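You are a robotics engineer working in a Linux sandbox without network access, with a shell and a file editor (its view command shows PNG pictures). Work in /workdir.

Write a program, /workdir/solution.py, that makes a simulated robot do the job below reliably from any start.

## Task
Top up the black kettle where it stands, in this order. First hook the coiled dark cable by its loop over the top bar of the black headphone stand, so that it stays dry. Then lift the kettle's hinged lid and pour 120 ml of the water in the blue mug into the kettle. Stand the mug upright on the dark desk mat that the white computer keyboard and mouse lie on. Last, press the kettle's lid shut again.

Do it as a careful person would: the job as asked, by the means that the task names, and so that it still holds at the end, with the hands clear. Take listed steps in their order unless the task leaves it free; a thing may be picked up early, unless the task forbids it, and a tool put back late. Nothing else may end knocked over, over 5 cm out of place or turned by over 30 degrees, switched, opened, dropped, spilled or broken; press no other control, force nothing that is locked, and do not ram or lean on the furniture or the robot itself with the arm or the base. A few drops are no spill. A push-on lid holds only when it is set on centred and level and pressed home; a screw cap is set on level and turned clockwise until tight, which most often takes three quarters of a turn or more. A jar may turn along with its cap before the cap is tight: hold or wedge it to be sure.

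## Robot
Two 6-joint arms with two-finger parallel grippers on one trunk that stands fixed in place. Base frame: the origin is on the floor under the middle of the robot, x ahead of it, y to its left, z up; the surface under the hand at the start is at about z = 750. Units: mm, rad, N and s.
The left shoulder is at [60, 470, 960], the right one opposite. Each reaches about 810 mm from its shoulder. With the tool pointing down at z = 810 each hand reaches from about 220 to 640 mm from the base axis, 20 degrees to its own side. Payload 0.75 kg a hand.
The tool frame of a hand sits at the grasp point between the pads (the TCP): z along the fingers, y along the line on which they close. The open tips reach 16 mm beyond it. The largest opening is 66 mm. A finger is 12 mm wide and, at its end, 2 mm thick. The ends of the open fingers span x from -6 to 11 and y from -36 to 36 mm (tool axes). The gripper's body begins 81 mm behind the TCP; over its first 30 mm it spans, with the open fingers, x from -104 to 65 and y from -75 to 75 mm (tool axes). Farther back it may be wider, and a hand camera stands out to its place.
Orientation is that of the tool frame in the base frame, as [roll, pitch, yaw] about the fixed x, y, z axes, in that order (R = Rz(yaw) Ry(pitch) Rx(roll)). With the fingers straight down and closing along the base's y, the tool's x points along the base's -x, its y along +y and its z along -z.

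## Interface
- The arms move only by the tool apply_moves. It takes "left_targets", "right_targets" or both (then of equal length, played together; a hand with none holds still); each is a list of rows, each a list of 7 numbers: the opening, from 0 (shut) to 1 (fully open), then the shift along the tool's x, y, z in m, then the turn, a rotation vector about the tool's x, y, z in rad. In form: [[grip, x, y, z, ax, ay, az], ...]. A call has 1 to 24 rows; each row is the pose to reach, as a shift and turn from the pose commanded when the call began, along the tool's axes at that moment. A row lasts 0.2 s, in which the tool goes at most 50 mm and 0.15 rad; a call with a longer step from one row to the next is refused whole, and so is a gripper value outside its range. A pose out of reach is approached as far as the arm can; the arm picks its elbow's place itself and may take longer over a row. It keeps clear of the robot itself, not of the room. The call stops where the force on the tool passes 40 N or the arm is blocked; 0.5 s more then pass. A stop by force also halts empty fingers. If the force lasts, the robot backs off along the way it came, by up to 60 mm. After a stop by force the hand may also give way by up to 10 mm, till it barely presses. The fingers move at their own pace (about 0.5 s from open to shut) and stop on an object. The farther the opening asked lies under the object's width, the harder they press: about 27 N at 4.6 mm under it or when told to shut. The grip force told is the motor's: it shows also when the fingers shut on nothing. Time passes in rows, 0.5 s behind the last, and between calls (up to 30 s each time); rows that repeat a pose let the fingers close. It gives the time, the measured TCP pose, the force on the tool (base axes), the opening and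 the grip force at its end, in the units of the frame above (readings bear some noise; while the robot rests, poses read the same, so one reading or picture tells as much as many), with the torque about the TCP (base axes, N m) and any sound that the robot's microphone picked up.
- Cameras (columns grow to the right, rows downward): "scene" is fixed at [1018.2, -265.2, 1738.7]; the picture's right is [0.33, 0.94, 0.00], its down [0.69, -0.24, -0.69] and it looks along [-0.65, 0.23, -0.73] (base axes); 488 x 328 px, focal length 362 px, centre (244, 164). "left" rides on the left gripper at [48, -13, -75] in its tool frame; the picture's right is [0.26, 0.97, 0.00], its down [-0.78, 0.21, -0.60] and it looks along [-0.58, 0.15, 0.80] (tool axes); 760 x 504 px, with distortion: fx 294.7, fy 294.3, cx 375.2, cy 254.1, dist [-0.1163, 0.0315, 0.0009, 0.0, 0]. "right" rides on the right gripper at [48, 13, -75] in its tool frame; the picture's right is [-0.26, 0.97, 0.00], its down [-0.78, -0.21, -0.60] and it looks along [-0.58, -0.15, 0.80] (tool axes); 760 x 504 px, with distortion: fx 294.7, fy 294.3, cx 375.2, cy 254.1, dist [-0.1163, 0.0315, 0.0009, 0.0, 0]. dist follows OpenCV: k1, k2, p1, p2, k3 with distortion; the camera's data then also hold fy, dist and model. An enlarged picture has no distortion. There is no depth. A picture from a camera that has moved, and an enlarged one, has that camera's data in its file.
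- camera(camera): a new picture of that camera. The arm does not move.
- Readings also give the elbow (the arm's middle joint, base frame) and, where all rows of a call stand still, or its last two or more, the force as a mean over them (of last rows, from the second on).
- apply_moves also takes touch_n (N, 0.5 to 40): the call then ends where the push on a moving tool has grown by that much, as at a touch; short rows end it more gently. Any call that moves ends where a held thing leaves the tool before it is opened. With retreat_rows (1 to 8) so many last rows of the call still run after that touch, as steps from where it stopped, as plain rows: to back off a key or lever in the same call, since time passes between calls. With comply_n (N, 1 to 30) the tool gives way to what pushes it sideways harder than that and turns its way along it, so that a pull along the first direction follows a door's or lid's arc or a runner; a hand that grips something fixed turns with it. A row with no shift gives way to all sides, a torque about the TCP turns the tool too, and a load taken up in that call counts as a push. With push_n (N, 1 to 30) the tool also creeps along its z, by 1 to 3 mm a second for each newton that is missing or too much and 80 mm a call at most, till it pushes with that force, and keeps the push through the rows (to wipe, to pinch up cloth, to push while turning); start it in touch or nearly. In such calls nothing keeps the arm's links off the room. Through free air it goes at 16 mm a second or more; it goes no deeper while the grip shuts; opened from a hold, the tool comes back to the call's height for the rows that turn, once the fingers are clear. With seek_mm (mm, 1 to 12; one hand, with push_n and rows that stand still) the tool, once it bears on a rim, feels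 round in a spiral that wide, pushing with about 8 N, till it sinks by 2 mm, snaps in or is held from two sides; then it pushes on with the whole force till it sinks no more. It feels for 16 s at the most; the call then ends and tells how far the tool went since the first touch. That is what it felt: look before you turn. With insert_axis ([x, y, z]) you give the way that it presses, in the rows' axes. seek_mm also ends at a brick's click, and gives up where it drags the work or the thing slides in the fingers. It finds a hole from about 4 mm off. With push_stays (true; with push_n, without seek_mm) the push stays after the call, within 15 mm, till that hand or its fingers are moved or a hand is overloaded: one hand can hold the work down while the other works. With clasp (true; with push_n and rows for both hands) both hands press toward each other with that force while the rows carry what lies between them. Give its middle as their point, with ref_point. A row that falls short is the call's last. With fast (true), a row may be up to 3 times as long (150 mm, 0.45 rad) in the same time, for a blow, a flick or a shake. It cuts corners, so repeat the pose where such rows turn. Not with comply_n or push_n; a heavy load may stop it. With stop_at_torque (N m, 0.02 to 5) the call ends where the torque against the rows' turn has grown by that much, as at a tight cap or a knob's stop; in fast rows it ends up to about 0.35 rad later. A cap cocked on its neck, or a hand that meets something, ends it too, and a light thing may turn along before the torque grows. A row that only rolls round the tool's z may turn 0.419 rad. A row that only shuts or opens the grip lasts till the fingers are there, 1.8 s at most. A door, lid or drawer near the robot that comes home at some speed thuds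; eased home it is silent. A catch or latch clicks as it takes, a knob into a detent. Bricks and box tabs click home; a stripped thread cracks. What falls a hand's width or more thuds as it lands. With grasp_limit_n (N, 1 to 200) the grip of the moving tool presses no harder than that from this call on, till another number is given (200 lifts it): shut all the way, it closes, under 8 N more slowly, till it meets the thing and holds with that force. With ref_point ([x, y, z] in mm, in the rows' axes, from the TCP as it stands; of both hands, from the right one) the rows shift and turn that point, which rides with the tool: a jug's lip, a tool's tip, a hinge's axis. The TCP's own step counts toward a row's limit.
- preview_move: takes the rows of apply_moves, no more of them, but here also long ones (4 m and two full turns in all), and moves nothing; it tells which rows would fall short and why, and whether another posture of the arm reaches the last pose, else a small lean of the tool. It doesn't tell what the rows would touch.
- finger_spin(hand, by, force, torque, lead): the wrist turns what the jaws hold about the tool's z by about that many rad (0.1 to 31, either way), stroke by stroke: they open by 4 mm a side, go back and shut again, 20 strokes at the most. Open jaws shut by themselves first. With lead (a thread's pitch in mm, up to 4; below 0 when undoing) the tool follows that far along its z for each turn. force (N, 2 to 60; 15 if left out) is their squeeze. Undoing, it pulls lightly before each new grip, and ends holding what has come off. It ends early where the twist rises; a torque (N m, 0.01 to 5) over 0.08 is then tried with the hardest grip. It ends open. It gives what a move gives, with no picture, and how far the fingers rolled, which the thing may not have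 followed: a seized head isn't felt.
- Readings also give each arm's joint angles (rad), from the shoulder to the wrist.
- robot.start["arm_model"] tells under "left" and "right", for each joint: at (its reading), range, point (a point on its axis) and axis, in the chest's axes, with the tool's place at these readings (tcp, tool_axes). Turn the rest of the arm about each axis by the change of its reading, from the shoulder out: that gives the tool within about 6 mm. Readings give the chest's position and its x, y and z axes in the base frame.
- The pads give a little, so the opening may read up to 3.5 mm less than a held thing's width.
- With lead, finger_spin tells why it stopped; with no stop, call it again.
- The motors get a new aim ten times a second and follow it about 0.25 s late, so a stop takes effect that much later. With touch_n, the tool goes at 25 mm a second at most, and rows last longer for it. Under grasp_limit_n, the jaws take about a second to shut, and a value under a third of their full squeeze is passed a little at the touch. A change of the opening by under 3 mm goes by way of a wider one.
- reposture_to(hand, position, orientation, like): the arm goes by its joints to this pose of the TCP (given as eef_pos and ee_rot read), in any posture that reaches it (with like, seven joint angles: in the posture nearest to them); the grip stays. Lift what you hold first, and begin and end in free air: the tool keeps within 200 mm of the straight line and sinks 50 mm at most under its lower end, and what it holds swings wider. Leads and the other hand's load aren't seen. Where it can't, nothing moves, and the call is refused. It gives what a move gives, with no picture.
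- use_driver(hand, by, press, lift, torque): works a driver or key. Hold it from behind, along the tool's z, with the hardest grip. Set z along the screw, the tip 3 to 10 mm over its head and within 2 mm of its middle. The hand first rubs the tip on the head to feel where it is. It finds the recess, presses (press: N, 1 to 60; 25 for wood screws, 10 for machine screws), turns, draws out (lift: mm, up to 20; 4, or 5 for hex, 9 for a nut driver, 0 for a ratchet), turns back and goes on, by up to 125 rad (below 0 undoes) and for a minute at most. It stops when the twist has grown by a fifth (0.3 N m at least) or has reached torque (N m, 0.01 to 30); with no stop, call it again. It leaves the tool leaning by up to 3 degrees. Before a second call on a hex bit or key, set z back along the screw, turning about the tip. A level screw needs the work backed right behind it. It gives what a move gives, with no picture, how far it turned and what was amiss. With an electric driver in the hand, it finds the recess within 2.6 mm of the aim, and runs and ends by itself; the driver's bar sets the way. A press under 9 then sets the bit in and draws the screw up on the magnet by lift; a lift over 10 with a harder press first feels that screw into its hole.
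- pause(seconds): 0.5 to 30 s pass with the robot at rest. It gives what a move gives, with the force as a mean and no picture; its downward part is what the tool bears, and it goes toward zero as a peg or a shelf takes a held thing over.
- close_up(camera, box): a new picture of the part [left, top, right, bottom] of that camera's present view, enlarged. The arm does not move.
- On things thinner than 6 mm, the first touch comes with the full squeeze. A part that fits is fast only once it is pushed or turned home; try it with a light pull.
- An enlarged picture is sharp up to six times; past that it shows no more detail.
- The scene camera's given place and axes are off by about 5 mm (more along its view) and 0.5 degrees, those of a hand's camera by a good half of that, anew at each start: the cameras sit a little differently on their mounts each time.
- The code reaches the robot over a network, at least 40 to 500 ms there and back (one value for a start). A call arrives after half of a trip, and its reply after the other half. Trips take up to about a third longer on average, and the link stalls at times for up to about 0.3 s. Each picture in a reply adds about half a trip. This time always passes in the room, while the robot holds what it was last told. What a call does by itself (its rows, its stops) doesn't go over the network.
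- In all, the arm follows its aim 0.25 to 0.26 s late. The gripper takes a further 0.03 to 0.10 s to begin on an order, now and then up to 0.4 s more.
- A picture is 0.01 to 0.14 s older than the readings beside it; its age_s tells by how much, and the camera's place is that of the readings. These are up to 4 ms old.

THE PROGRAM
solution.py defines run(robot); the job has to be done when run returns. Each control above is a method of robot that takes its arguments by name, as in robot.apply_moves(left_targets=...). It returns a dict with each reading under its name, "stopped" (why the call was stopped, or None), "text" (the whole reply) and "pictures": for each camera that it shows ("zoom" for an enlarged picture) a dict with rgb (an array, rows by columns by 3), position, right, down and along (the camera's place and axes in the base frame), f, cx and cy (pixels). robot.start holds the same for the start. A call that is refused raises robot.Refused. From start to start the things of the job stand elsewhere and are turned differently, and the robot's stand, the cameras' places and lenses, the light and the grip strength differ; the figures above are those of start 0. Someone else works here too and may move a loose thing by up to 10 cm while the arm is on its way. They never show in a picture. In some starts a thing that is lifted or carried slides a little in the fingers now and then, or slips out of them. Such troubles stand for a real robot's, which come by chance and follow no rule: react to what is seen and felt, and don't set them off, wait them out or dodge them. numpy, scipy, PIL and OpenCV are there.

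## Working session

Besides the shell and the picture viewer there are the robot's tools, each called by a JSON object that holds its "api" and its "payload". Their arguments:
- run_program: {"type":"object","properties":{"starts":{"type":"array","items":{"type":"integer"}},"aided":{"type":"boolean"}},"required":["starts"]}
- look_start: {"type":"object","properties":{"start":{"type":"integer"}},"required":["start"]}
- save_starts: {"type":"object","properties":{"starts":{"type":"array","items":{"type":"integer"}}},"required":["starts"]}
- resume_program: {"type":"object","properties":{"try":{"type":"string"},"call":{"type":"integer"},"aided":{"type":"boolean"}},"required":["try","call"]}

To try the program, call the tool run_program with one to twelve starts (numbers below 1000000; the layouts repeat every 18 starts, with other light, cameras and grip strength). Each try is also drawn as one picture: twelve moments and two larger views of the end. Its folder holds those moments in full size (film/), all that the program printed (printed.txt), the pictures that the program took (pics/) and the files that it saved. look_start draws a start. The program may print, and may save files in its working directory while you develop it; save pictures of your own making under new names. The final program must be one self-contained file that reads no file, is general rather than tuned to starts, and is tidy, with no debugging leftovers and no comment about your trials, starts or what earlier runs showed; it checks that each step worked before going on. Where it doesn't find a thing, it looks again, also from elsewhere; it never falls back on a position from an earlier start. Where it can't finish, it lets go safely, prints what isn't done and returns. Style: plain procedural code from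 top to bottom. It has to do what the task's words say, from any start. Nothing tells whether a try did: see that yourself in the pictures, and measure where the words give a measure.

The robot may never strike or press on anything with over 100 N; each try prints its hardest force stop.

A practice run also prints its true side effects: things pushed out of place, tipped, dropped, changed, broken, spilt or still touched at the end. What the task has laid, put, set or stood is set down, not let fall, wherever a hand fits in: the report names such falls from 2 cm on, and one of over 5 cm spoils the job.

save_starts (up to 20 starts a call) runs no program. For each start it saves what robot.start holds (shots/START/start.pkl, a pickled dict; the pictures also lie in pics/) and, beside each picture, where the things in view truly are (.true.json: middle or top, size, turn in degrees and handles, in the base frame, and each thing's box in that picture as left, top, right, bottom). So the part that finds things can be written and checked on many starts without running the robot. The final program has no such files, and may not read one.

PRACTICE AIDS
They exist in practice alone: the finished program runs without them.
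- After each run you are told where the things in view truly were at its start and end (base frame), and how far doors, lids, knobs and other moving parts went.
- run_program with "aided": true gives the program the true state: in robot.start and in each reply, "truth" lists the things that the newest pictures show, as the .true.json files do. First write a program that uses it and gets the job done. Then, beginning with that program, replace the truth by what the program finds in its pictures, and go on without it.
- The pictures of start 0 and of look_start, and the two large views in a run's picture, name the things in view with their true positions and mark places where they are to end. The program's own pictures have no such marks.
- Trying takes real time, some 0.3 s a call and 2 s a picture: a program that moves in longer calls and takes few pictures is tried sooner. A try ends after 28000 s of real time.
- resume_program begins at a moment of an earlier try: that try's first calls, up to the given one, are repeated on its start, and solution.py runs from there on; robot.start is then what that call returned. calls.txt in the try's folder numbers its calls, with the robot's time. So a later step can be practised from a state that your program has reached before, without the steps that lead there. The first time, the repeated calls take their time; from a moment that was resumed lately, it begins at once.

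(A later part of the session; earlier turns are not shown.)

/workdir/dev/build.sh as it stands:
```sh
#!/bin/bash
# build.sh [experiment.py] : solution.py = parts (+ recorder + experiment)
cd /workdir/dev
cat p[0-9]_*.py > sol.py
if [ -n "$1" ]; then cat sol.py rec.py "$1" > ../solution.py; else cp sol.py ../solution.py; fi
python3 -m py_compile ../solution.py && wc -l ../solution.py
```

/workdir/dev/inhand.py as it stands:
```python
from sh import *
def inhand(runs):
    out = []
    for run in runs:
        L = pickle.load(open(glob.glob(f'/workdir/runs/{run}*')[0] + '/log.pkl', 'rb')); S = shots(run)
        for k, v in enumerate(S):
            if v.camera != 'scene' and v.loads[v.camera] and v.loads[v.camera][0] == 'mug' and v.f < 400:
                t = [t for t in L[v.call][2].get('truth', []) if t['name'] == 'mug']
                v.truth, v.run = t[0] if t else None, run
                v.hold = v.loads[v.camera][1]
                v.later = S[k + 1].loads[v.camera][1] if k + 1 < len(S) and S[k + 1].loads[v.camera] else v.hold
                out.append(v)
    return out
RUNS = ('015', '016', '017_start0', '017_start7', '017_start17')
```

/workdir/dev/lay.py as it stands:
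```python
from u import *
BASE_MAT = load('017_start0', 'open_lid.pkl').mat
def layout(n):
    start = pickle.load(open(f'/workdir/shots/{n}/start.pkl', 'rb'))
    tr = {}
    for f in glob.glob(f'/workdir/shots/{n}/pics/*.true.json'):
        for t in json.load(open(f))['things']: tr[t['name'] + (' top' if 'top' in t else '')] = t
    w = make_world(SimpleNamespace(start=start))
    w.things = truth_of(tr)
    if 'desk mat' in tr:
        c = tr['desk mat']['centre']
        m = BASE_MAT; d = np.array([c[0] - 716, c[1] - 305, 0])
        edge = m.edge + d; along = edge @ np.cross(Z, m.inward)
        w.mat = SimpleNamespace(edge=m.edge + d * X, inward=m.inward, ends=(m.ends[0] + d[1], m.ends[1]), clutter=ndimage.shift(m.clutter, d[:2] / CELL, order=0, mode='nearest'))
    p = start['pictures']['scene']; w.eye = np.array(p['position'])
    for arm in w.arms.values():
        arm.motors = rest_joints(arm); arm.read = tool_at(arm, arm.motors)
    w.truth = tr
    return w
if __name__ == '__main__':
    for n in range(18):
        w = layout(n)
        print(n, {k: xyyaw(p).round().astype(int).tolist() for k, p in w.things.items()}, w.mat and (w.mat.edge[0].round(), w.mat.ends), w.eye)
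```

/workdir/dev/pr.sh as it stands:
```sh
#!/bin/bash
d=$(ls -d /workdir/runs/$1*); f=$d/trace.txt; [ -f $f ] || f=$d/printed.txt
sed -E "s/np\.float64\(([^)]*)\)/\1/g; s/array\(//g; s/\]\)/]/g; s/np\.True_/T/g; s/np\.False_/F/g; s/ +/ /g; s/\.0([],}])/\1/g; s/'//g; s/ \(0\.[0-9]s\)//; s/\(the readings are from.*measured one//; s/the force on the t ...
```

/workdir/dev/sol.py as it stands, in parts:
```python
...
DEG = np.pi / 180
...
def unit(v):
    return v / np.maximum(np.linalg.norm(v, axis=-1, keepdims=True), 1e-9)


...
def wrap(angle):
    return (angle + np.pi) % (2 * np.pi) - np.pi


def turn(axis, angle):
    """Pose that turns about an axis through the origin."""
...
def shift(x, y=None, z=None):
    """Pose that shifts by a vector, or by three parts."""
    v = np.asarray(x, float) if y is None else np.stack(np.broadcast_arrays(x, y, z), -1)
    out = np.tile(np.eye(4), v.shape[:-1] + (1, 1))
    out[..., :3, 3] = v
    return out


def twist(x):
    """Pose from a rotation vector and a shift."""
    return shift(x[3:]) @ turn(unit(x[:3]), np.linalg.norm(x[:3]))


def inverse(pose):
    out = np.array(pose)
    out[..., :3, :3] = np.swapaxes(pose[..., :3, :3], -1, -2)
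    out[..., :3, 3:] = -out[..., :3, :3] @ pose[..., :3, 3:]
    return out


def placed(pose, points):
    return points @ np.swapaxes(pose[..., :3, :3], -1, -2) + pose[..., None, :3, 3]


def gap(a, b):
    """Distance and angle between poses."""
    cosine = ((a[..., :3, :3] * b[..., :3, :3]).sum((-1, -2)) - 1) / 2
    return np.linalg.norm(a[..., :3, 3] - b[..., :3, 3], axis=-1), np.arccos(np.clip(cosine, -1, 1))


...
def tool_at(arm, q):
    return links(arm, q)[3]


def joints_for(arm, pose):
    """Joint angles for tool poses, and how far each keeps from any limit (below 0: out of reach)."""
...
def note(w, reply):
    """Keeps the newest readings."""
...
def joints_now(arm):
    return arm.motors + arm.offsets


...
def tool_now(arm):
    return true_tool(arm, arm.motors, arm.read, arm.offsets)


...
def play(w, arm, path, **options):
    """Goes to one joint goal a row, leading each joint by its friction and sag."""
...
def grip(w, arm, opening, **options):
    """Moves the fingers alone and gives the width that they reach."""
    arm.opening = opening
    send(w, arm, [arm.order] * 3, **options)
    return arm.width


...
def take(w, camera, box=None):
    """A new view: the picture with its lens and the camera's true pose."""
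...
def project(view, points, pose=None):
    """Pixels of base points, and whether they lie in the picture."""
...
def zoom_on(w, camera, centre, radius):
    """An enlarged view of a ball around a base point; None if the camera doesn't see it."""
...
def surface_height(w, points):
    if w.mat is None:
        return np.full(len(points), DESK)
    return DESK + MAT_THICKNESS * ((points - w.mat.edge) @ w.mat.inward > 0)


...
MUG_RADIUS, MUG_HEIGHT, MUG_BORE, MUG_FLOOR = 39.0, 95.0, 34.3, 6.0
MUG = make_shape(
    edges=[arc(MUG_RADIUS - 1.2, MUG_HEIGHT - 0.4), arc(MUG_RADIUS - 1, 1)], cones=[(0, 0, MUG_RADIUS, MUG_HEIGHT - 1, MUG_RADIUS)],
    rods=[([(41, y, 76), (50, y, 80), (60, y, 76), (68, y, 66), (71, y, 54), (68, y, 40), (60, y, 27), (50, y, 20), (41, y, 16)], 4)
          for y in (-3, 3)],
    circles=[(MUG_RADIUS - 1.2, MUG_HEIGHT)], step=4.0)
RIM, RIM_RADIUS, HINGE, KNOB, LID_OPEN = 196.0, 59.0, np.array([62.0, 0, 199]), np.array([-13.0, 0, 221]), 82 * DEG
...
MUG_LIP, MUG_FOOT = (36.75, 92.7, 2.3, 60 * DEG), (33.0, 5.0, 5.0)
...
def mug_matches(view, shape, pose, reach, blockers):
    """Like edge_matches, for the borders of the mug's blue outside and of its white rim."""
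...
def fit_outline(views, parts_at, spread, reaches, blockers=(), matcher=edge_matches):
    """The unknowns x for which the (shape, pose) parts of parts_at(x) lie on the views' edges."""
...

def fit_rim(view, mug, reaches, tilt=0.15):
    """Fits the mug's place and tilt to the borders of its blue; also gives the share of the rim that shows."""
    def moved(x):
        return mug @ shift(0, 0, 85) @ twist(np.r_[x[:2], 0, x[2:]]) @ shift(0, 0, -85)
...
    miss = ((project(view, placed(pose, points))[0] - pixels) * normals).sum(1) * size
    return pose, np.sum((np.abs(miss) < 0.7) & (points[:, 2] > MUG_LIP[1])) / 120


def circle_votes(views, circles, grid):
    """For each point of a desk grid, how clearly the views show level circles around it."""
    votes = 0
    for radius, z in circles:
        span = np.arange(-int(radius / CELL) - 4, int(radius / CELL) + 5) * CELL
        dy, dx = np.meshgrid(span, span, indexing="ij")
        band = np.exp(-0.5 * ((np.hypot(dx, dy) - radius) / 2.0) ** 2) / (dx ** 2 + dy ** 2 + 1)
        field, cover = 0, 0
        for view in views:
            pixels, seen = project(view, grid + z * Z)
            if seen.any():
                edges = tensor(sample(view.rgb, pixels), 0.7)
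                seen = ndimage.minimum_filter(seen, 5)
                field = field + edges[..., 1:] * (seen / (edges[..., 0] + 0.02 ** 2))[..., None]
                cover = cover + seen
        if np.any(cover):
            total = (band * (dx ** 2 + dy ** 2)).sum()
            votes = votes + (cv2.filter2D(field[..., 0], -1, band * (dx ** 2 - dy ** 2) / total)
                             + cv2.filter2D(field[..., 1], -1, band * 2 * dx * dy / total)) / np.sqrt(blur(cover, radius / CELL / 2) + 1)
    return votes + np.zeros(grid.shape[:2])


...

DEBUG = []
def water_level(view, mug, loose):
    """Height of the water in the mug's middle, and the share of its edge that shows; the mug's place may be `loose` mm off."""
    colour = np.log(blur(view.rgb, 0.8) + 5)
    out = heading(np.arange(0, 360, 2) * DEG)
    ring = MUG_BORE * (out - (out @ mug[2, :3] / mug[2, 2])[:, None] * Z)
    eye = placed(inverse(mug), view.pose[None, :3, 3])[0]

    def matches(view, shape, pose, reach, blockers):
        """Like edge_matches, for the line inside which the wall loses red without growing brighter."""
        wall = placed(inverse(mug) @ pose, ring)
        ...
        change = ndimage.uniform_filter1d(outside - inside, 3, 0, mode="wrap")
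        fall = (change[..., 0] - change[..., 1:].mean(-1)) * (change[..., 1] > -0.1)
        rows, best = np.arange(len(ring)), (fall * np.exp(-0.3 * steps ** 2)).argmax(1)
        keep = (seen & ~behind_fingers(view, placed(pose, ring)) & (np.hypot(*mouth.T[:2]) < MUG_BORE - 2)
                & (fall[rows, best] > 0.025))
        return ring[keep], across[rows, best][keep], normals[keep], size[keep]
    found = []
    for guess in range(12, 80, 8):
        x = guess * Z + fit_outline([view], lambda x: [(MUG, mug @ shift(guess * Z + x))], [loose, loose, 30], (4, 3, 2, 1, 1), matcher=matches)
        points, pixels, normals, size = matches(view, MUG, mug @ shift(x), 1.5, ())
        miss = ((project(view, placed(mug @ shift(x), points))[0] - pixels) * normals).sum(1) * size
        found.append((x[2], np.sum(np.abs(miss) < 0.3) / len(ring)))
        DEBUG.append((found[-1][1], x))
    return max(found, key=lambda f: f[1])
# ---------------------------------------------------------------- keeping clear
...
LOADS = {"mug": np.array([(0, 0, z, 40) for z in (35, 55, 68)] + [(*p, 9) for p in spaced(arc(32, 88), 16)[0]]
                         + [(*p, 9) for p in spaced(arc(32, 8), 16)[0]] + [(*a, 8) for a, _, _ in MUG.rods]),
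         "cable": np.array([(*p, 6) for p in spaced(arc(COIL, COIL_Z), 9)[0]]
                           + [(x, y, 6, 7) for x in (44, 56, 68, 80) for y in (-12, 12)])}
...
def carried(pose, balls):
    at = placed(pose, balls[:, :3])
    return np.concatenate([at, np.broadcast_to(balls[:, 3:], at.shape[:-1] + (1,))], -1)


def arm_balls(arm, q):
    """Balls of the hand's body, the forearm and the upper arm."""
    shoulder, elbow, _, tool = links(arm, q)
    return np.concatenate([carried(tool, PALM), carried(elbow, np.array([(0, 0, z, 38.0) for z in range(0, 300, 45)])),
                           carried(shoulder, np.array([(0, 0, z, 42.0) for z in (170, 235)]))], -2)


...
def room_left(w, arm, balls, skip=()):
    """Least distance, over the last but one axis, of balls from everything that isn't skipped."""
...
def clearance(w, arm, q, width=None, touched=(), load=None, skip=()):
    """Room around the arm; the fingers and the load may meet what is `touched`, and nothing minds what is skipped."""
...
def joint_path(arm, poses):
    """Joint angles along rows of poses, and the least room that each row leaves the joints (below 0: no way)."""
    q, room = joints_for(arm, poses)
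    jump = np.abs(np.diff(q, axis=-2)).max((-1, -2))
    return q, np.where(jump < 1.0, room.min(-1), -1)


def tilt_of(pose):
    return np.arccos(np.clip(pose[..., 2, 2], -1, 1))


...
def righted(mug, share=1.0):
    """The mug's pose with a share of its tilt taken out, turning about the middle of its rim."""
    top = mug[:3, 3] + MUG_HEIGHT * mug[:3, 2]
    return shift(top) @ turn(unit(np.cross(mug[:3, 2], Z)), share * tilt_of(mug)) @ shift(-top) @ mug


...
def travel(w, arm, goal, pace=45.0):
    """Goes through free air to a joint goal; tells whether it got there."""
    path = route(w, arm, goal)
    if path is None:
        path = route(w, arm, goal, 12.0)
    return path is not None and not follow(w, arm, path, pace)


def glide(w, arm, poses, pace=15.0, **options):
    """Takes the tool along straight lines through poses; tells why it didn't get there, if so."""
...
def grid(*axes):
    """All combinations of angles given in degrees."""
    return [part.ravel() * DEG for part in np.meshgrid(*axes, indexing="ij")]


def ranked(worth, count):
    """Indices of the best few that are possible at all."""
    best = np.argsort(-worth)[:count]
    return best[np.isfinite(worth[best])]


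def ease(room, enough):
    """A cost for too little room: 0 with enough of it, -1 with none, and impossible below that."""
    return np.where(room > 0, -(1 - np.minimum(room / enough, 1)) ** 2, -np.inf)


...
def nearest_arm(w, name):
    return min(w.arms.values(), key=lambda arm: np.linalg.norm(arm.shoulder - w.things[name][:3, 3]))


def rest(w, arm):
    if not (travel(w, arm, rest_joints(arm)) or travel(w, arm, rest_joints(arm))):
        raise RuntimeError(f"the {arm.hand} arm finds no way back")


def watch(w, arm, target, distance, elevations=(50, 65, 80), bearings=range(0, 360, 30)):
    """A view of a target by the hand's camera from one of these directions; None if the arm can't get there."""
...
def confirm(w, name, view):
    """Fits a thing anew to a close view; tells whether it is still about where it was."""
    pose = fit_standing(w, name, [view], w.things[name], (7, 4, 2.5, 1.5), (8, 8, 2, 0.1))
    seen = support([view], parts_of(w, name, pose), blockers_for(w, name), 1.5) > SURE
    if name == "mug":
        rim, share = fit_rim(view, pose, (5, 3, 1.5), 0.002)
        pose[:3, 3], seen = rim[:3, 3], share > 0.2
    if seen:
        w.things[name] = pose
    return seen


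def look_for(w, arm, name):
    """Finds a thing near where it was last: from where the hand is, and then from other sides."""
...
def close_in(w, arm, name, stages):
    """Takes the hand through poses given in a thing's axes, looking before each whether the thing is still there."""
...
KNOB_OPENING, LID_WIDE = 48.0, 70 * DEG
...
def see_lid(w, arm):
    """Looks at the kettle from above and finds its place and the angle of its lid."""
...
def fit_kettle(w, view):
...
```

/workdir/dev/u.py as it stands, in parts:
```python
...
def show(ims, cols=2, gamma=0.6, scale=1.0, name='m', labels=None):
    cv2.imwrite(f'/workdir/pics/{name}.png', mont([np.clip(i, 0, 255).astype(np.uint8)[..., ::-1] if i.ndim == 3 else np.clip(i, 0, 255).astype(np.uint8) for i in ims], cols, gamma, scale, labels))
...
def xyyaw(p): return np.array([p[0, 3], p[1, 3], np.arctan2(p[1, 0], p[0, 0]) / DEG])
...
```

```bash
cd /workdir/dev && cp p8_mug.py old_p8.txt && cat > p8_mug.py <<'EOF'
# ---------------------------------------------------------------- the mug

TOP_UP, BRIM = 120.0, 3.0   # ml to pour, and ml that stay heaped behind the lip
RIM_OPENING, RIM_LEAN = 44.0, 26 * DEG
POUR_TILTS = np.array([33, 46, 58, 68, 76]) * DEG


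def rim_holds():
    """Poses of the mug in the tool's axes when its wall is pinched from a slant, with either finger inside."""
    around, side = grid(np.arange(40, 321, 20), (-90, 90))
    return (shift(4.8, 34.3 * np.sign(side), -11.5) @ turn(Y, np.pi - RIM_LEAN) @ turn(Z, -side - around)
            @ shift(0, 0, -MUG_HEIGHT))


def pouring(kettle, choices, tilts):
    """The mug's poses as it tips; a choice is the bearing, the lip's angle from the handle and the lip's least height."""
    toward, lip, least = np.moveaxis(np.asarray(choices)[..., None], -2, 0)
    above = np.maximum(np.interp(tilts, np.array([0, 30, 45, 60, 80]) * DEG, (115, 88, 62, 44, 30)), least)
    return (shift(placed(kettle, np.array([[-10, 0, RIM]]))[0]) @ turn(Z, toward) @ shift(-11 - 0.12 * above, 0, above)
            @ turn(Y, tilts) @ shift(-MUG_BORE - 2, 0, -MUG_HEIGHT) @ turn(Z, -lip))


def hidden_share(w, arm, q, mugs):
    """Share of the held mug that the arm hides from the scene camera."""
    points = placed(mugs, np.array([(x, y, z) for x, y in ((30, 0), (-30, 0), (0, 30), (0, -30)) for z in (5, 75)]))
    sight, balls = unit(w.whole["scene"].pose[:3, 3] - points)[..., None, :], arm_balls(arm, q)[..., None, :, :]
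    toward = balls[..., :3] - points[..., None, :]
    return ((np.linalg.norm(np.cross(toward, sight), axis=-1) < balls[..., 3]) & ((toward * sight).sum(-1) > 0)).any(-1).mean(-1)


def pourings(w, arm, holds, count, near=None):
    """For poses of the mug in the hand: the best worth of pouring from it, and the choice for that, perhaps near another."""
    toward, aside, least = grid(np.arange(0, 360, 8), np.arange(-48, 49, 12), np.array([30, 55, 80, 105]) / DEG)
    liking = -0.6 * aside ** 2 - (least / 150) ** 2 - (0 if near is None else 0.3 * np.abs(wrap(toward - near[0])))
    best = np.full(len(holds), -np.inf), np.zeros((len(holds), 3))
    for k, (hold, tool) in enumerate(zip(holds, inverse(holds))):
        choices = np.column_stack([toward, wrap(np.arctan2(tool[1, 3], tool[0, 3]) + np.pi + aside), least])
        mugs = pouring(w.things["kettle"], choices, POUR_TILTS)
        q, room = joint_path(arm, mugs @ tool)
        worth = liking + 1.5 * ease(room, 16 * DEG) + ease(np.abs(choices[:, 1]) - 30 * DEG, 20 * DEG)
        tried = ranked(worth, count)
        if len(tried):
            load = SimpleNamespace(name="mug", pose=hold)
            total = (worth[tried] + 1.5 * ease(clearance(w, arm, q[tried], 14, touched=["kettle"], load=load).min(-1) - 6, 25)
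                     + ease(clearance(w, arm, q[tried], 14, load=load).min(-1) - 2, 10)
                     - hidden_share(w, arm, q[tried, -2], mugs[tried, -2]) ** 2)
            best[0][k], best[1][k] = total.max(), choices[tried[total.argmax()]]
    return best


def places_at(w, arm, depths):
    """Poses for standing the mug at these distances behind the mat's edge, or before it, and the worth of each."""
    along = np.arange(w.mat.ends[0] + 70, w.mat.ends[1] - 70, 30)[:, None] * np.cross(Z, w.mat.inward)
    spots = np.vstack([w.mat.edge + depth * w.mat.inward + along for depth in depths])
    spots[:, 2] = surface_height(w, spots)
    poses = (shift(spots)[:, None] @ turn(Z, np.arange(0, 360, 20) * DEG)).reshape(-1, 4, 4)
    worth = (ease(room_left(w, arm, carried(poses, LOADS["mug"]), ["desk", "mug"]) - 8, 30)
             + 0.5 * ease(np.abs((poses[:, :3, 3] - w.mat.edge) @ w.mat.inward) - MUG_RADIUS, 50))
    return poses[np.isfinite(worth)], worth[np.isfinite(worth)]


def on_mat(w, arm):
    return places_at(w, arm, (58, 75, 95))


def settings(w, arm, holds, places):
    """For poses of the mug in the hand: the best worth of standing it on one of the places, and its pose there."""
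    poses = places[0] @ inverse(holds)[:, None]
    q, room = joint_path(arm, np.stack([shift(0, 0, 70) @ poses, poses], 2))
    worth = places[1] + ease(room, 20 * DEG)
    best = np.full(len(holds), -np.inf), np.zeros((len(holds), 4, 4))
    for k in range(len(holds)):
        tried = ranked(worth[k], 40)
        if len(tried):
            total = worth[k, tried] + ease(clearance(w, arm, q[k, tried], RIM_OPENING, ["desk"], skip=["mug"]).min(-1) - 8, 25)
            best[0][k], best[1][k] = total.max(), places[0][tried[total.argmax()]]
    return best


def takings(w, arm, mugs):
    """For poses of the standing mug: the worth of taking it up in each of the rim holds."""
    q, room = joint_path(arm, shift(0, 0, np.array([0.0, 45, 95])) @ mugs[..., None, None, :, :] @ inverse(rim_holds())[:, None])
    worth, able = ease(room, 14 * DEG), room > 0
    worth[able] += ease(clearance(w, arm, q[able][:, ::2], RIM_OPENING, skip=["mug"]).min(-1) - 4, 20)
    return worth


def relays(w, taker, uses):
    """Places before the mat from which an arm can take the mug, with their worth; uses: that of each hold afterwards."""
    poses, worth = places_at(w, taker, (-230, -190, -150, -110, -70))
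    between_arms = np.abs(poses[:, 1, 3]) < 260
    poses, worth = poses[between_arms], worth[between_arms] + (takings(w, taker, poses[between_arms]) + uses).max(-1)
    return poses[np.isfinite(worth)], worth[np.isfinite(worth)]


def toward_mat(w, arm):
    """Places for an arm to leave the mug: on the mat, or else where the other arm can take it there."""
    other = other_arm(w, arm)
    direct, relayed = on_mat(w, arm), relays(w, other, settings(w, other, rim_holds(), on_mat(w, other))[0] - 0.8)
    return np.vstack([direct[0], relayed[0]]), np.r_[direct[1], relayed[1]]


def other_arm(w, arm):
    return next(other for other in w.arms.values() if other is not arm)


def water_in(level, tilt):
    """Millilitres in the tilted mug when the water stands at this level in its middle."""
    across = np.arange(0.25 - MUG_BORE, MUG_BORE, 0.5)
    depth = np.maximum(np.asarray(level)[..., None] - MUG_FLOOR + across * np.tan(tilt)[..., None], 0)
    return depth @ np.sqrt(MUG_BORE ** 2 - across ** 2) / 1000


def tilt_to_keep(water):
    """The tilt at which the mug stops pouring with so many ml left."""
    tilts = np.arange(85, 20, -0.5) * DEG
    return np.interp(water, water_in(MUG_HEIGHT - MUG_BORE * np.tan(tilts), tilts) + BRIM, tilts)


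def gauge(w, arm):
    """Looks into the standing mug from a slant, finds its place and gives the millilitres in it."""
    for bearings in (range(0, 360, 30), (60, 90, 120), (240, 270, 300), (150, 180, 210)):
        view = watch(w, arm, w.things["mug"][:3, 3] + MUG_HEIGHT * Z, 90, (68, 76), bearings)
        if view and not confirm(w, "mug", view):
            look_for(w, arm, "mug")
        elif view:
            view = zoom_on(w, arm.hand, w.things["mug"][:3, 3] + 60 * Z, 70)
            mug, rim, _ = fit_mug(view, w.things["mug"], (4, 2, 1), 0.03)
            level, edge = water_level(view, mug)
            if rim > 0.3 and edge > 0.2 and tilt_of(mug) < 5 * DEG:
                return water_in(level, 0.0)
    raise RuntimeError("the water in the mug can't be seen")


def seat_mug(w, arm):
    """Fits the way that the mug sits in the fingers, with its tilt as the scene camera sees it; tells whether it is there."""
    view, middle = take(w, arm.hand), shift(0, 0, MUG_HEIGHT - 10)
    guess, tilt = view.tool @ arm.load.pose, 0.15
    afar = zoom_on(w, "scene", (guess @ shift(MUG.middle))[:3, 3], 85)
    if afar:
        mug, _, share = fit_mug(afar, guess, (20, 12, 6, 3, 1.5, 1))
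        if share > 0.35:
            guess, tilt = shift((guess @ middle - mug @ middle)[:3, 3]) @ mug, 0.003
    for reaches in ((10, 6, 3, 1.5), (20, 15, 10, 6, 3, 1.5)):
        mug, rim, _ = fit_mug(view, guess, reaches, tilt)
        if rim > 0.25 and arm.width > 2.5:
            w.things["mug"], arm.load.pose = mug, inverse(view.tool) @ mug
            return True
    return False


def check_hold(w, arm):
    if not seat_mug(w, arm):
        raise RuntimeError("the mug has left the fingers")


def take_mug(w, arm, uses):
    """Pinches the mug's rim and lifts it; uses: the worth of each of the rim holds for what follows."""
    for _ in range(5):
        worth = takings(w, arm, w.things["mug"]) + uses
        if not np.isfinite(worth.max()):
            return False
        arm.opening = RIM_OPENING
        if close_in(w, arm, "mug", shift(0, 0, np.array([95.0, 42, 0])) @ inverse(rim_holds()[worth.argmax()])):
            standing, hold = w.things["mug"], inverse(tool_now(arm)) @ w.things["mug"]
            if 3.5 < grip(w, arm, 0) < 13:
                arm.load = SimpleNamespace(name="mug", pose=hold)
                glide(w, arm, shift(0, 0, 18) @ tool_now(arm), 4)
                if seat_mug(w, arm) and not glide(w, arm, shift(0, 0, 40) @ righted(w.things["mug"]) @ inverse(arm.load.pose), 8):
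                    if seat_mug(w, arm):
                        return True
                if arm.width > 2.5:
                    glide(w, arm, standing @ inverse(arm.load.pose), 4, learn=False)
                arm.load, w.things["mug"] = None, standing
            grip(w, arm, RIM_OPENING)
            glide(w, arm, shift(0, 0, 70) @ tool_now(arm), 10)
        look_for(w, arm, "mug")
    raise RuntimeError("the mug can't be taken up")


def set_mug(w, arm, places):
    """Stands the held mug on one of the places and takes the hand off it."""
    for _ in range(4):
        (worth,), (place,) = settings(w, arm, arm.load.pose[None], places)
        arrived = np.isfinite(worth) and travel(w, arm, joints_for(arm, shift(0, 0, 60) @ place @ inverse(arm.load.pose))[0], 18)
        check_hold(w, arm)
        if arrived and not glide(w, arm, shift(0, 0, 16) @ place @ inverse(arm.load.pose), 8):
            check_hold(w, arm)
            if glide(w, arm, shift(0, 0, -6) @ place @ inverse(arm.load.pose), 2.5, learn=False) != "out of reach":
                grip(w, arm, RIM_OPENING)
                arm.load, w.things["mug"] = None, place
                glide(w, arm, shift(0, 0, 70) @ tool_now(arm), 8)
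                return
    raise RuntimeError("there is no way to set the mug down")


def kettle_stays(w, arm):
    """Whether the open kettle is still where it was, as the scene camera or else the free hand sees it."""
    kettle = w.things["kettle"]
    view = zoom_on(w, "scene", kettle[:3, 3] + 150 * Z, 170)
    if not (view and fit_kettle(w, view) and w.lid > LID_WIDE and gap(kettle, w.things["kettle"])[0] < 15):
        w.things["kettle"] = kettle
        see_lid(w, other_arm(w, arm))
        rest(w, other_arm(w, arm))
    if w.lid < LID_WIDE:
        raise RuntimeError("the kettle's lid has fallen")
    if gap(kettle, w.things["kettle"])[0] > 15:
        return False
    w.things["kettle"] = kettle
    return True


def over_kettle(w, arm):
    """Brings the mug to the kettle's mouth, tilted short of spilling; gives the choice of `pouring`, or None."""
    choice = None
    for _ in range(5):
        planned = arm.load.pose
        (worth,), (choice,) = pourings(w, arm, planned[None], 400, choice)
        if not np.isfinite(worth):
            break
        ready = pouring(w.things["kettle"], choice, POUR_TILTS[:1])[0]
        arrived = travel(w, arm, joints_for(arm, ready @ inverse(planned))[0], 18)
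        check_hold(w, arm)
        if arrived and gap(planned, arm.load.pose)[1] < 6 * DEG and kettle_stays(w, arm):
            return choice
    return None


def pour(w, arm, keep):
    """Tips the held mug over the kettle till about `keep` ml are left: briskly, as a slow stream would cling to its side."""
    def joints_at(tilts):
        return joints_for(arm, pouring(w.things["kettle"], choice, np.atleast_1d(tilts)) @ inverse(arm.load.pose))[0]
    choice, last, first = over_kettle(w, arm), tilt_to_keep(keep), POUR_TILTS[0] + 6 * DEG
    if choice is None or glide(w, arm, tool_at(arm, joints_at(first)), 5) or gap(tool_now(arm), tool_at(arm, joints_at(first)[0]))[0] > 8:
        return
    note(w, w.robot.pause(seconds=1.5))
    tilt, lag = first, 0.0
    for short in np.array([7, 2, 0.3, 0, 0]) * DEG:
        aim = last - short + lag
        if aim < tilt + 0.5 * DEG:
            continue
        path = joints_at(np.linspace(tilt, aim, int((aim - tilt) / (8 * DEG)) + 2)[1:])
        if play(w, arm, path):
            break
        note(w, w.robot.pause(seconds=1))
        arm.bias += 0.7 * (joints_now(arm) - path[-1]) * (np.abs(arm.lean) > 0.9)
        check_hold(w, arm)
        tilt = tilt_of(w.things["mug"])
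        if tilt > last - 0.8 * DEG:
            break
    play(w, arm, joints_at(np.linspace(tilt_of(tool_now(arm) @ arm.load.pose), first, 5)[1:]))


def take_to_pour(w):
    """Takes the mug with the arm that pours best, if need be from a better place; gives the arm and where it may leave the mug."""
    near, ways = nearest_arm(w, "mug"), []
    for arm in w.arms.values():
        ends = toward_mat(w, arm)
        uses = pourings(w, arm, rim_holds(), 150)[0] + settings(w, arm, rim_holds(), ends)[0]
        ways.append(((takings(w, arm, w.things["mug"]) + uses).max(), arm, uses, ends, None))
        places = relays(w, arm, uses)
        worth = takings(w, near, w.things["mug"]) + settings(w, near, rim_holds(), places)[0]
        ways.append((worth.max() - 0.6, arm, uses, ends, places))
    worth, arm, uses, ends, places = max(ways, key=lambda way: way[0])
    if not np.isfinite(worth):
        raise RuntimeError("neither arm can pour into the kettle")
    if places:
        move_mug(w, near, places)
    rest(w, other_arm(w, arm))
    see_lid(w, arm)
    return (arm, ends) if take_mug(w, arm, uses) else (None, None)


def move_mug(w, arm, places):
    rest(w, other_arm(w, arm))
    if take_mug(w, arm, settings(w, arm, rim_holds(), places)[0]):
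        set_mug(w, arm, places)


def top_up(w):
    full = water = gauge(w, nearest_arm(w, "mug"))
    if full < TOP_UP + 15:
        raise RuntimeError("there is too little water in the mug")
    for _ in range(4):
        arm, ends = take_to_pour(w)
        if arm:
            pour(w, arm, full - TOP_UP)
            set_mug(w, arm, ends)
            water = gauge(w, arm)
        if full - water > TOP_UP - 10:
            print(f"poured {full - water:.0f} ml")
            return
    raise RuntimeError(f"only {full - water:.0f} ml are poured")


def mug_to_mat(w):
    for _ in range(4):
        if (w.things["mug"][:3, 3] - w.mat.edge) @ w.mat.inward > MUG_RADIUS:
            return
        worths = {hand: (takings(w, arm, w.things["mug"]) + settings(w, arm, rim_holds(), toward_mat(w, arm))[0]).max()
                  for hand, arm in w.arms.items()}
        arm = w.arms[max(worths, key=worths.get)]
        move_mug(w, arm, toward_mat(w, arm))
        gauge(w, arm)
    raise RuntimeError("the mug doesn't get onto the mat")


EOF
python3 - <<'EOF'
s = open('p3_things.py').read()
a = s.index('def fit_rim'); b = s.index('def circle_votes')
s = s[:a] + '''def fit_mug(view, mug, reaches, tilt=0.15):
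    """Fits the mug's place and tilt to a view; also gives the shares of its rim and of its whole outline that show."""
    def moved(x):
        return mug @ shift(0, 0, 85) @ twist(np.r_[x[:2], 0, x[2:]]) @ shift(0, 0, -85)
    pose = moved(fit_outline([view], lambda x: [(MUG, moved(x))], [tilt, tilt, 10, 10, 10], reaches, matcher=mug_matches))
    points, pixels, normals, size = mug_matches(view, MUG, pose, 1.5, ())
    close = np.abs(((project(view, placed(pose, points))[0] - pixels) * normals).sum(1) * size) < 0.7
    return pose, np.sum(close & (points[:, 2] > MUG_LIP[1])) / 120, close.sum() / 260


''' + s[b:]
s = s.replace('DEBUG = []\n', '').replace("        DEBUG.append((found[-1][1], x))\n", '')
s = s.replace('def water_level(view, mug, loose):', 'def water_level(view, mug):').replace("""that shows; the mug's place may be `loose` mm off.""", "that shows.").replace('[loose, loose, 30]', '[0.4, 0.4, 30]')
open('p3_things.py', 'w').write(s)
s = open('p5_look.py').read()
s = s.replace('rim, share = fit_rim(view', 'rim, share, _ = fit_mug(view')
open('p5_look.py', 'w').write(s)
EOF
./build.sh; cat > t41.py <<'EOF'
from lay import *
import sol
def prep(n):
    w = layout(n); w.lid = LID_OPEN; w.whole['scene'] = SimpleNamespace(pose=shift(w.eye)); del w.things['cable']
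    return w
def describe(w, arm, k):
    hold = rim_holds()[k]
    (v,), (c,) = pourings(w, arm, hold[None], 400)
    if not np.isfinite(v): return 'none'
    tool = inverse(hold); mugs = pouring(w.things['kettle'], c, POUR_TILTS)
    q, room = joint_path(arm, mugs @ tool); load = SimpleNamespace(name='mug', pose=hold)
    aside = wrap(c[1] - np.arctan2(tool[1, 3], tool[0, 3]) - np.pi)
    return f"v {v:.2f} side {np.sign(hold[1,3]):.0f} tow {c[0]/DEG:.0f} aside {aside/DEG:.0f} least {c[2]:.0f} bend {(q[:,2].min()-arm.crank)/DEG:.0f} pitch {q[:,4].min()/DEG:.0f} room {room/DEG:.0f} clr {clearance(w, arm, q, 14, touched=['kettle'], load=load).min():.0f} hid {hidden_share(w, arm, q[-2], mugs[-2]):.2f}"
if __name__ == '__main__':
  if os.environ.get('LEAN'): sol.RIM_LEAN = float(os.environ['LEAN']) * DEG
  for n in map(int, sys.argv[1:]):
    w = prep(n); t0 = time.time()
    near, ways = nearest_arm(w, "mug"), []
    for arm in w.arms.values():
        ends = toward_mat(w, arm)
        p = pourings(w, arm, rim_holds(), 150)[0]; s = settings(w, arm, rim_holds(), ends)
        uses = p + s[0]
        d = takings(w, arm, w.things["mug"]) + uses
        ways.append((d.max(), arm.hand, 'direct', d.argmax(), s[1][d.argmax()][:2, 3].round()))
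        places = relays(w, arm, uses)
        s2 = settings(w, near, rim_holds(), places)
        worth = takings(w, near, w.things["mug"]) + s2[0]
        at = s2[1][worth.argmax()]
        k = (takings(w, arm, at) + uses).argmax() if np.isfinite(worth.max()) else 0
        ways.append((worth.max() - 0.6, arm.hand, at[:2, 3].round(), k, s[1][k][:2, 3].round()))
    best = max(ways, key=lambda x: x[0])
    print(n, [round(float(x[0]), 1) for x in ways], best[1], best[2], '->', best[4], describe(w, w.arms[best[1]], best[3]), f'{time.time() - t0:.0f}s', flush=True)
EOF
(python3 t41.py 0 1 2 3 4 5 6 7 8 > /tmp/a.txt &  python3 t41.py 9 10 11 12 13 14 15 16 17 > /tmp/b.txt; wait); cat /tmp/a.txt /tmp/b.txt
```

```text
1814 ../solution.py
0 [-inf, -inf, -inf, -2.2] right [322.  32.] -> [322.  32.] v -0.51 side -1 tow 168 aside 36 least 55 bend 74 pitch 37 room 14 clr 24 hid 0.00 11s
1 [-inf, -inf, -inf, -2.4] right [312.  71.] -> [312.  41.] v -0.98 side 1 tow 208 aside -48 least 30 bend 55 pitch 48 room 12 clr 18 hid 0.00 15s
2 [-0.4, -0.9, -inf, -inf] left direct -> [650. 489.] v -0.35 side 1 tow 216 aside -12 least 30 bend 51 pitch 70 room 9 clr 27 hid 0.00 14s
3 [-0.6, -1.2, -inf, -6.4] left direct -> [650. 449.] v -0.61 side -1 tow 56 aside 36 least 30 bend 61 pitch 47 room 18 clr 19 hid 0.00 15s
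4 [-0.9, -1.5, -inf, -2.8] left direct -> [600. 449.] v -0.93 side 1 tow 192 aside -36 least 55 bend 48 pitch 49 room 7 clr 27 hid 0.00 16s
5 [-2.7, -3.2, -inf, -inf] left direct -> [630. 379.] v -2.60 side 1 tow 136 aside -48 least 105 bend 45 pitch 17 room 3 clr 17 hid 0.50 11s
6 [-0.8, -1.4, -inf, -5.9] left direct -> [601. 579.] v -0.83 side 1 tow 128 aside -36 least 55 bend 50 pitch 29 room 9 clr 23 hid 0.00 14s
7 [-2.2, -2.8, -inf, -inf] left direct -> [650. 469.] v -2.22 side -1 tow 72 aside 36 least 80 bend 50 pitch 40 room 6 clr 10 hid 0.00 9s
8 [-inf, -inf, -inf, -3.3] right [322.  62.] -> [322.  32.] v -1.90 side -1 tow 168 aside 36 least 80 bend 55 pitch 41 room 9 clr 10 hid 0.00 10s
9 [-0.2, -0.8, -inf, -4.6] left direct -> [601. 589.] v -0.20 side 1 tow 216 aside -12 least 55 bend 72 pitch 61 room 14 clr 28 hid 0.00 15s
10 [-1.8, -2.4, -inf, -4.8] left direct -> [599. 329.] v -1.78 side -1 tow 56 aside 36 least 105 bend 55 pitch 49 room 12 clr 15 hid 0.62 13s
11 [-1.6, -2.2, -1.4, -1.8] right direct -> [ 559. -110.] v -0.88 side 1 tow 232 aside -0 least 105 bend 54 pitch 40 room 11 clr 21 hid 0.00 15s
12 [-1.4, -2.0, -inf, -1.8] left direct -> [601. 579.] v -1.44 side -1 tow 112 aside 48 least 55 bend 47 pitch 25 room 6 clr 20 hid 0.00 19s
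13 [-0.3, -0.9, -inf, -inf] left direct -> [650. 439.] v -0.26 side -1 tow 48 aside 24 least 55 bend 72 pitch 50 room 14 clr 34 hid 0.00 16s
14 [-0.7, -1.3, -inf, -5.3] left direct -> [601. 589.] v -0.74 side 1 tow 128 aside -36 least 30 bend 52 pitch 33 room 10 clr 21 hid 0.00 15s
15 [-0.3, -0.9, -inf, -3.4] left direct -> [601. 559.] v -0.25 side 1 tow 208 aside -24 least 55 bend 59 pitch 58 room 16 clr 29 hid 0.00 12s
16 [-0.2, -0.8, -inf, -5.0] left direct -> [601. 589.] v -0.24 side 1 tow 128 aside -24 least 55 bend 61 pitch 36 room 17 clr 31 hid 0.00 12s
17 [-2.4, -3.0, -inf, -inf] left direct -> [600. 449.] v -2.44 side 1 tow 200 aside -24 least 80 bend 45 pitch 63 room 4 clr 9 hid 0.00 12s
```

```bash
cd /workdir/dev && cat > t42.py <<'EOF'
from t41 import *
for n in map(int, sys.argv[1:]):
    w = prep(n); print('layout', n, xyyaw(w.things['kettle']).round())
    arm = w.arms['left']
    for lean in (-26, -13, 0, 13, 26, 35):
        sol.RIM_LEAN = lean * DEG
        p = pourings(w, arm, rim_holds(), 150)[0]; t = takings(w, arm, w.things['mug'])
        k = (p + t).argmax()
        print('  ', lean, round(p.max(), 2), round((p + t).max(), 2), describe(w, arm, k), flush=True)
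EOF
(python3 t42.py 0 1 5 7 > /tmp/a.txt &  python3 t42.py 8 10 12 17 > /tmp/b.txt; wait); cat /tmp/a.txt /tmp/b.txt
```

```text
layout 0 [434. -72. 104.]
   -26 -inf -inf none
   -13 -inf -inf none
   0 -inf -inf none
   13 -inf -inf none
   26 -inf -inf none
   35 -inf -inf none
layout 1 [420. -90. -90.]
   -26 -inf -inf none
   -13 -inf -inf none
   0 -inf -inf none
   13 -inf -inf none
   26 -inf -inf none
   35 -1.56 -1.56 v -1.56 side 1 tow 184 aside -36 least 55 bend 44 pitch 36 room 3 clr 21 hid 0.00
layout 5 [415.   6. 177.]
   -26 -2.23 -2.23 v -2.23 side -1 tow 176 aside -12 least 105 bend 46 pitch 27 room 5 clr 11 hid 0.00
   -13 -inf -inf none
   0 -inf -inf none
   13 -3.75 -3.75 v -3.75 side -1 tow 72 aside 48 least 80 bend 43 pitch 53 room 2 clr 8 hid 0.75
   26 -2.6 -2.64 v -2.60 side 1 tow 136 aside -48 least 105 bend 45 pitch 17 room 3 clr 17 hid 0.50
   35 -1.56 -1.56 v -1.56 side 1 tow 128 aside -48 least 55 bend 53 pitch 32 room 11 clr 14 hid 0.38
layout 7 [443.   1. 174.]
   -26 -3.46 -3.46 v -3.46 side -1 tow 184 aside -48 least 105 bend 46 pitch 48 room 5 clr 6 hid 0.00
   -13 -inf -inf none
   0 -inf -inf none
   13 -inf -inf none
   26 -2.22 -2.22 v -2.22 side -1 tow 72 aside 36 least 80 bend 50 pitch 40 room 6 clr 10 hid 0.00
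   35 -2.22 -2.22 v -2.22 side 1 tow 136 aside -48 least 30 bend 49 pitch 24 room 7 clr 9 hid 0.00
layout 8 [470. -40. -90.]
   -26 -inf -inf none
   -13 -inf -inf none
   0 -inf -inf none
   13 -inf -inf none
   26 -inf -inf none
   35 -0.88 -0.9 v -0.89 side 1 tow 192 aside -36 least 55 bend 48 pitch 38 room 7 clr 26 hid 0.00
layout 10 [352. -31. 159.]
   -26 -1.9 -1.9 v -1.90 side 1 tow 64 aside 12 least 105 bend 48 pitch 38 room 7 clr 15 hid 0.50
   -13 -inf -inf none
   0 -inf -inf none
   13 -3.58 -3.58 v -3.58 side -1 tow 56 aside 48 least 80 bend 42 pitch 63 room 2 clr 8 hid 0.50
   26 -1.78 -1.78 v -1.78 side -1 tow 56 aside 36 least 105 bend 55 pitch 49 room 12 clr 15 hid 0.62
   35 -1.92 -1.92 v -1.92 side 1 tow 120 aside -48 least 30 bend 53 pitch 32 room 11 clr 9 hid 0.12
layout 12 [307. -60.  45.]
   -26 -1.55 -1.55 v -1.55 side 1 tow 72 aside 24 least 105 bend 51 pitch 23 room 9 clr 14 hid 0.00
   -13 -3.44 -3.44 v -3.44 side -1 tow 152 aside -48 least 80 bend 44 pitch 35 room 4 clr 6 hid 0.00
   0 -inf -inf none
   13 -inf -inf none
   26 -1.44 -1.44 v -1.44 side -1 tow 112 aside 48 least 55 bend 47 pitch 25 room 6 clr 20 hid 0.00
   35 -0.59 -0.59 v -0.59 side -1 tow 104 aside 36 least 55 bend 52 pitch 27 room 10 clr 28 hid 0.00
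layout 17 [354. -54. 106.]
   -26 -3.25 -3.25 v -3.25 side 1 tow 80 aside 36 least 105 bend 46 pitch 25 room 5 clr 6 hid 0.00
   -13 -inf -inf none
   0 -inf -inf none
   13 -inf -inf none
   26 -2.44 -2.44 v -2.44 side 1 tow 200 aside -24 least 80 bend 45 pitch 63 room 4 clr 9 hid 0.00
   35 -1.36 -1.36 v -1.36 side 1 tow 208 aside -24 least 105 bend 51 pitch 62 room 10 clr 16 hid 0.00
```

```bash
cd /workdir/dev && cat > t43.py <<'EOF'
from inhand import *
for k, v in enumerate(inhand(RUNS)):
    v.cache = {}
    tool = inverse(v.later)
    print(k, v.run, v.call, v.camera, 'w', v.width, 'around', round(np.arctan2(tool[1,3], tool[0,3]) / DEG), 'gravity in tool', v.tool[2, :3] * -1, 'axis', v.later[:3, 2], 'true', v.truth['tilt'])
EOF
python3 t43.py | awk 'NR<=4 || (NR>=21)'; ./pr.sh 017_start17 | grep -E "over_kettle|grip|SOUND|STOP" | tail -8; ./pr.sh 017_start7 | grep -E "over_kettle|grip" | tail -6; grep -il "slid\|slip" ../runs/01[4-7]*/*.txt; ls ../runs/017_start7
```

```text
0 015 13 left w 5.7 around 79 gravity in tool [-0.56 -0.02  0.83] axis [ 0.47 -0.06 -0.88] true 10
1 015 15 left w 5.6 around 79 gravity in tool [-0.48  0.05  0.88] axis [ 0.46 -0.05 -0.89] true 3
2 015 19 left w 5.7 around 79 gravity in tool [-0.64 -0.44  0.62] axis [ 0.46 -0.03 -0.89] true 34
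3 015 29 left w 4.9 around 76 gravity in tool [-0.51 -0.08  0.86] axis [ 0.44  0.06 -0.89] true 6
20 017_start0 93 left w 7.4 around 59 gravity in tool [-0.56  0.    0.83] axis [ 0.54 -0.03 -0.84] true 4
21 017_start0 95 left w 7.4 around 59 gravity in tool [-0.54  0.03  0.84] axis [ 0.54 -0.03 -0.84] true 2
22 017_start0 101 left w 7.4 around 59 gravity in tool [-0.54  0.02  0.84] axis [ 0.53 -0.03 -0.85] true 2
23 017_start0 103 left w 7.4 around 59 gravity in tool [-0.53  0.03  0.84] axis [ 0.53 -0.03 -0.85] true 2
24 017_start0 122 right w 8.8 around -158 gravity in tool [-0.55 -0.01  0.83] axis [ 0.54 -0.02 -0.84] true 3
25 017_start0 124 right w 6.3 around -161 gravity in tool [-0.53  0.01  0.85] axis [ 0.49 -0.07 -0.87] true 10
26 017_start0 129 right w 5.5 around -163 gravity in tool [-0.65 -0.45  0.61] axis [ 0.44 -0.05 -0.9 ] true 37
27 017_start0 134 right w 5.5 around -163 gravity in tool [-0.59 -0.79  0.16] axis [ 0.44 -0.05 -0.9 ] true 66
28 017_start7 99 left w 6.3 around 146 gravity in tool [-0.57  0.01  0.82] axis [ 0.58  0.02 -0.82] true 11
29 017_start7 101 left w 6.1 around 145 gravity in tool [-0.57 -0.03  0.82] axis [ 0.58  0.03 -0.82] true 10
30 017_start7 108 left w 6.1 around 146 gravity in tool [-0.82  0.37  0.44] axis [ 0.57  0.04 -0.82] true 44
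31 017_start7 115 left w 5.8 around 146 gravity in tool [-0.88  0.24  0.41] axis [ 0.54  0.04 -0.84] true 45
32 017_start7 122 left w 4.9 around 147 gravity in tool [-0.8   0.37  0.47] axis [ 0.47  0.01 -0.88] true 48
33 017_start7 129 left w 4.9 around 148 gravity in tool [-0.82  0.29  0.49] axis [ 0.4   0.02 -0.91] true 46
34 017_start17 93 left w 7.7 around -67 gravity in tool [-0.57 -0.01  0.82] axis [ 0.51 -0.01 -0.86] true 4
35 017_start17 95 left w 7.6 around -67 gravity in tool [-0.51  0.01  0.86] axis [ 0.51  0.01 -0.86] true 2
36 017_start17 103 left w 5.2 around -64 gravity in tool [-0.54  0.55  0.64] axis [ 0.42 -0.   -0.91] true 43
37 017_start17 108 left w 5.2 around -63 gravity in tool [-0.36  0.9   0.25] axis [ 0.39 -0.02 -0.92] true 71
38 017_start17 120 left w 5.1 around -61 gravity in tool [-0.39  0.02  0.92] axis [ 0.29  0.03 -0.96] true 10
39 017_start17 122 left w 5.1 around -61 gravity in tool [-0.29 -0.02  0.96] axis [ 0.29  0.03 -0.96] true 4
 [68] grip 0 left -> 22.7
 [74] grip 48.0 left -> 47.8
 [91] grip 0 left -> 8.5
 [104] over_kettle left -> [210. 97.5 105. ]
 [124] grip 44.0 left -> 44.2
 [138] grip 0 left -> 21.1
 SOUND call 143 heard: click
 [143] grip 48.0 left -> 47.9
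 [81] grip 48.0 left -> 48.6
 [97] grip 0 left -> 9.0
 [109] over_kettle left -> [130. -80.1 55. ] (8.8s)
 [116] over_kettle left -> [120. -94.3 55. ] (4.0s)
 [123] over_kettle left -> [130. -79.2 30. ]
 [130] over_kettle left -> [120. -92.8 30. ] (2.9s)
calls.txt
fail.pkl
film
film.png
find_things.pkl
hang_cable.pkl
log.pkl
open_lid.pkl
pics
pour.pkl
printed.txt
shots.pkl
solution.py
take_mug.pkl
```

```bash
cd /workdir/dev && cat > t44.py <<'EOF'
from t41 import *
sol.POUR_TILTS = np.array([41, 50, 58, 66, 74]) * DEG
for n in map(int, sys.argv[1:]):
    w = prep(n); print('layout', n, xyyaw(w.things['kettle']).round())
    arm = w.arms['left']
    for lean in (18, 26, 35, 42):
        sol.RIM_LEAN = lean * DEG
        p = pourings(w, arm, rim_holds(), 150)[0]; t = takings(w, arm, w.things['mug'])
        k = (p + t).argmax()
        print('  ', lean, round(p.max(), 2), round((p + t).max(), 2), describe(w, arm, k), flush=True)
EOF
(python3 t44.py 0 1 5 7 > /tmp/a.txt &  python3 t44.py 8 10 12 17 > /tmp/b.txt; wait); cat /tmp/a.txt /tmp/b.txt
```

```text
layout 0 [434. -72. 104.]
   18 -inf -inf none
   26 -inf -inf none
   35 -inf -inf none
   42 -3.08 -3.08 v -3.08 side 1 tow 208 aside -24 least 105 bend 38 pitch 54 room -2 clr 9 hid 0.00
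layout 1 [420. -90. -90.]
   18 -inf -inf none
   26 -1.91 -1.91 v -1.91 side 1 tow 176 aside -48 least 30 bend 32 pitch 40 room -7 clr 17 hid 0.00
   35 -0.81 -0.81 v -0.81 side 1 tow 184 aside -24 least 30 bend 40 pitch 31 room -6 clr 18 hid 0.00
   42 -0.32 -0.32 v -0.32 side 1 tow 192 aside -24 least 55 bend 50 pitch 34 room 8 clr 27 hid 0.00
layout 5 [415.   6. 177.]
   18 -2.72 -2.79 v -2.79 side -1 tow 72 aside 48 least 105 bend 46 pitch 50 room 5 clr 8 hid 0.75
   26 -1.84 -1.84 v -1.84 side 1 tow 128 aside -48 least 105 bend 39 pitch 27 room -1 clr 20 hid 0.62
   35 -0.99 -0.99 v -0.99 side 1 tow 136 aside -24 least 55 bend 38 pitch 35 room -2 clr 21 hid 0.62
   42 -0.71 -0.73 v -0.72 side 1 tow 144 aside -24 least 55 bend 51 pitch 32 room 9 clr 19 hid 0.50
layout 7 [443.   1. 174.]
   18 -2.2 -2.2 v -2.20 side -1 tow 72 aside 36 least 80 bend 37 pitch 49 room -4 clr 12 hid 0.00
   26 -1.39 -1.39 v -1.39 side -1 tow 72 aside 36 least 105 bend 45 pitch 42 room 2 clr 16 hid 0.00
   35 -1.43 -1.43 v -1.43 side 1 tow 136 aside -36 least 55 bend 38 pitch 31 room -2 clr 13 hid 0.00
   42 -0.85 -0.85 v -0.85 side 1 tow 136 aside -36 least 55 bend 44 pitch 35 room 3 clr 19 hid 0.00
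layout 8 [470. -40. -90.]
   18 -inf -inf none
   26 -1.16 -1.18 v -1.18 side 1 tow 184 aside -36 least 30 bend 34 pitch 37 room -5 clr 21 hid 0.00
   35 -0.42 -0.42 v -0.42 side 1 tow 192 aside -24 least 55 bend 45 pitch 32 room -1 clr 27 hid 0.00
   42 -0.21 -0.21 v -0.21 side 1 tow 208 aside -12 least 55 bend 51 pitch 39 room 9 clr 38 hid 0.00
layout 10 [352. -31. 159.]
   18 -1.93 -1.93 v -1.93 side -1 tow 56 aside 36 least 55 bend 48 pitch 54 room 6 clr 9 hid 0.62
   26 -1.59 -1.59 v -1.59 side -1 tow 56 aside 36 least 105 bend 55 pitch 49 room 12 clr 15 hid 0.62
   35 -1.3 -1.3 v -1.30 side 1 tow 120 aside -36 least 55 bend 43 pitch 39 room 2 clr 14 hid 0.38
   42 -0.73 -0.73 v -0.73 side 1 tow 120 aside -36 least 55 bend 48 pitch 44 room 6 clr 19 hid 0.12
layout 12 [307. -60.  45.]
   18 -1.14 -1.14 v -1.14 side -1 tow 112 aside 36 least 30 bend 28 pitch 21 room -10 clr 19 hid 0.00
   26 -0.6 -0.6 v -0.60 side -1 tow 112 aside 36 least 30 bend 38 pitch 29 room -2 clr 21 hid 0.00
   35 -0.35 -0.35 v -0.35 side -1 tow 104 aside 24 least 55 bend 41 pitch 32 room 1 clr 35 hid 0.00
   42 -0.24 -0.24 v -0.24 side -1 tow 96 aside 24 least 55 bend 54 pitch 29 room 12 clr 34 hid 0.00
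layout 17 [354. -54. 106.]
   18 -3.2 -3.2 v -3.20 side 1 tow 192 aside -36 least 80 bend 35 pitch 67 room -4 clr 8 hid 0.00
   26 -1.83 -1.83 v -1.83 side 1 tow 192 aside -24 least 105 bend 42 pitch 56 room 1 clr 15 hid 0.00
   35 -1.25 -1.25 v -1.25 side 1 tow 208 aside -24 least 105 bend 51 pitch 62 room 10 clr 16 hid 0.00
   42 -1.69 -1.69 v -1.69 side -1 tow 24 aside -24 least 105 bend 43 pitch 56 room 3 clr 25 hid 0.00
```

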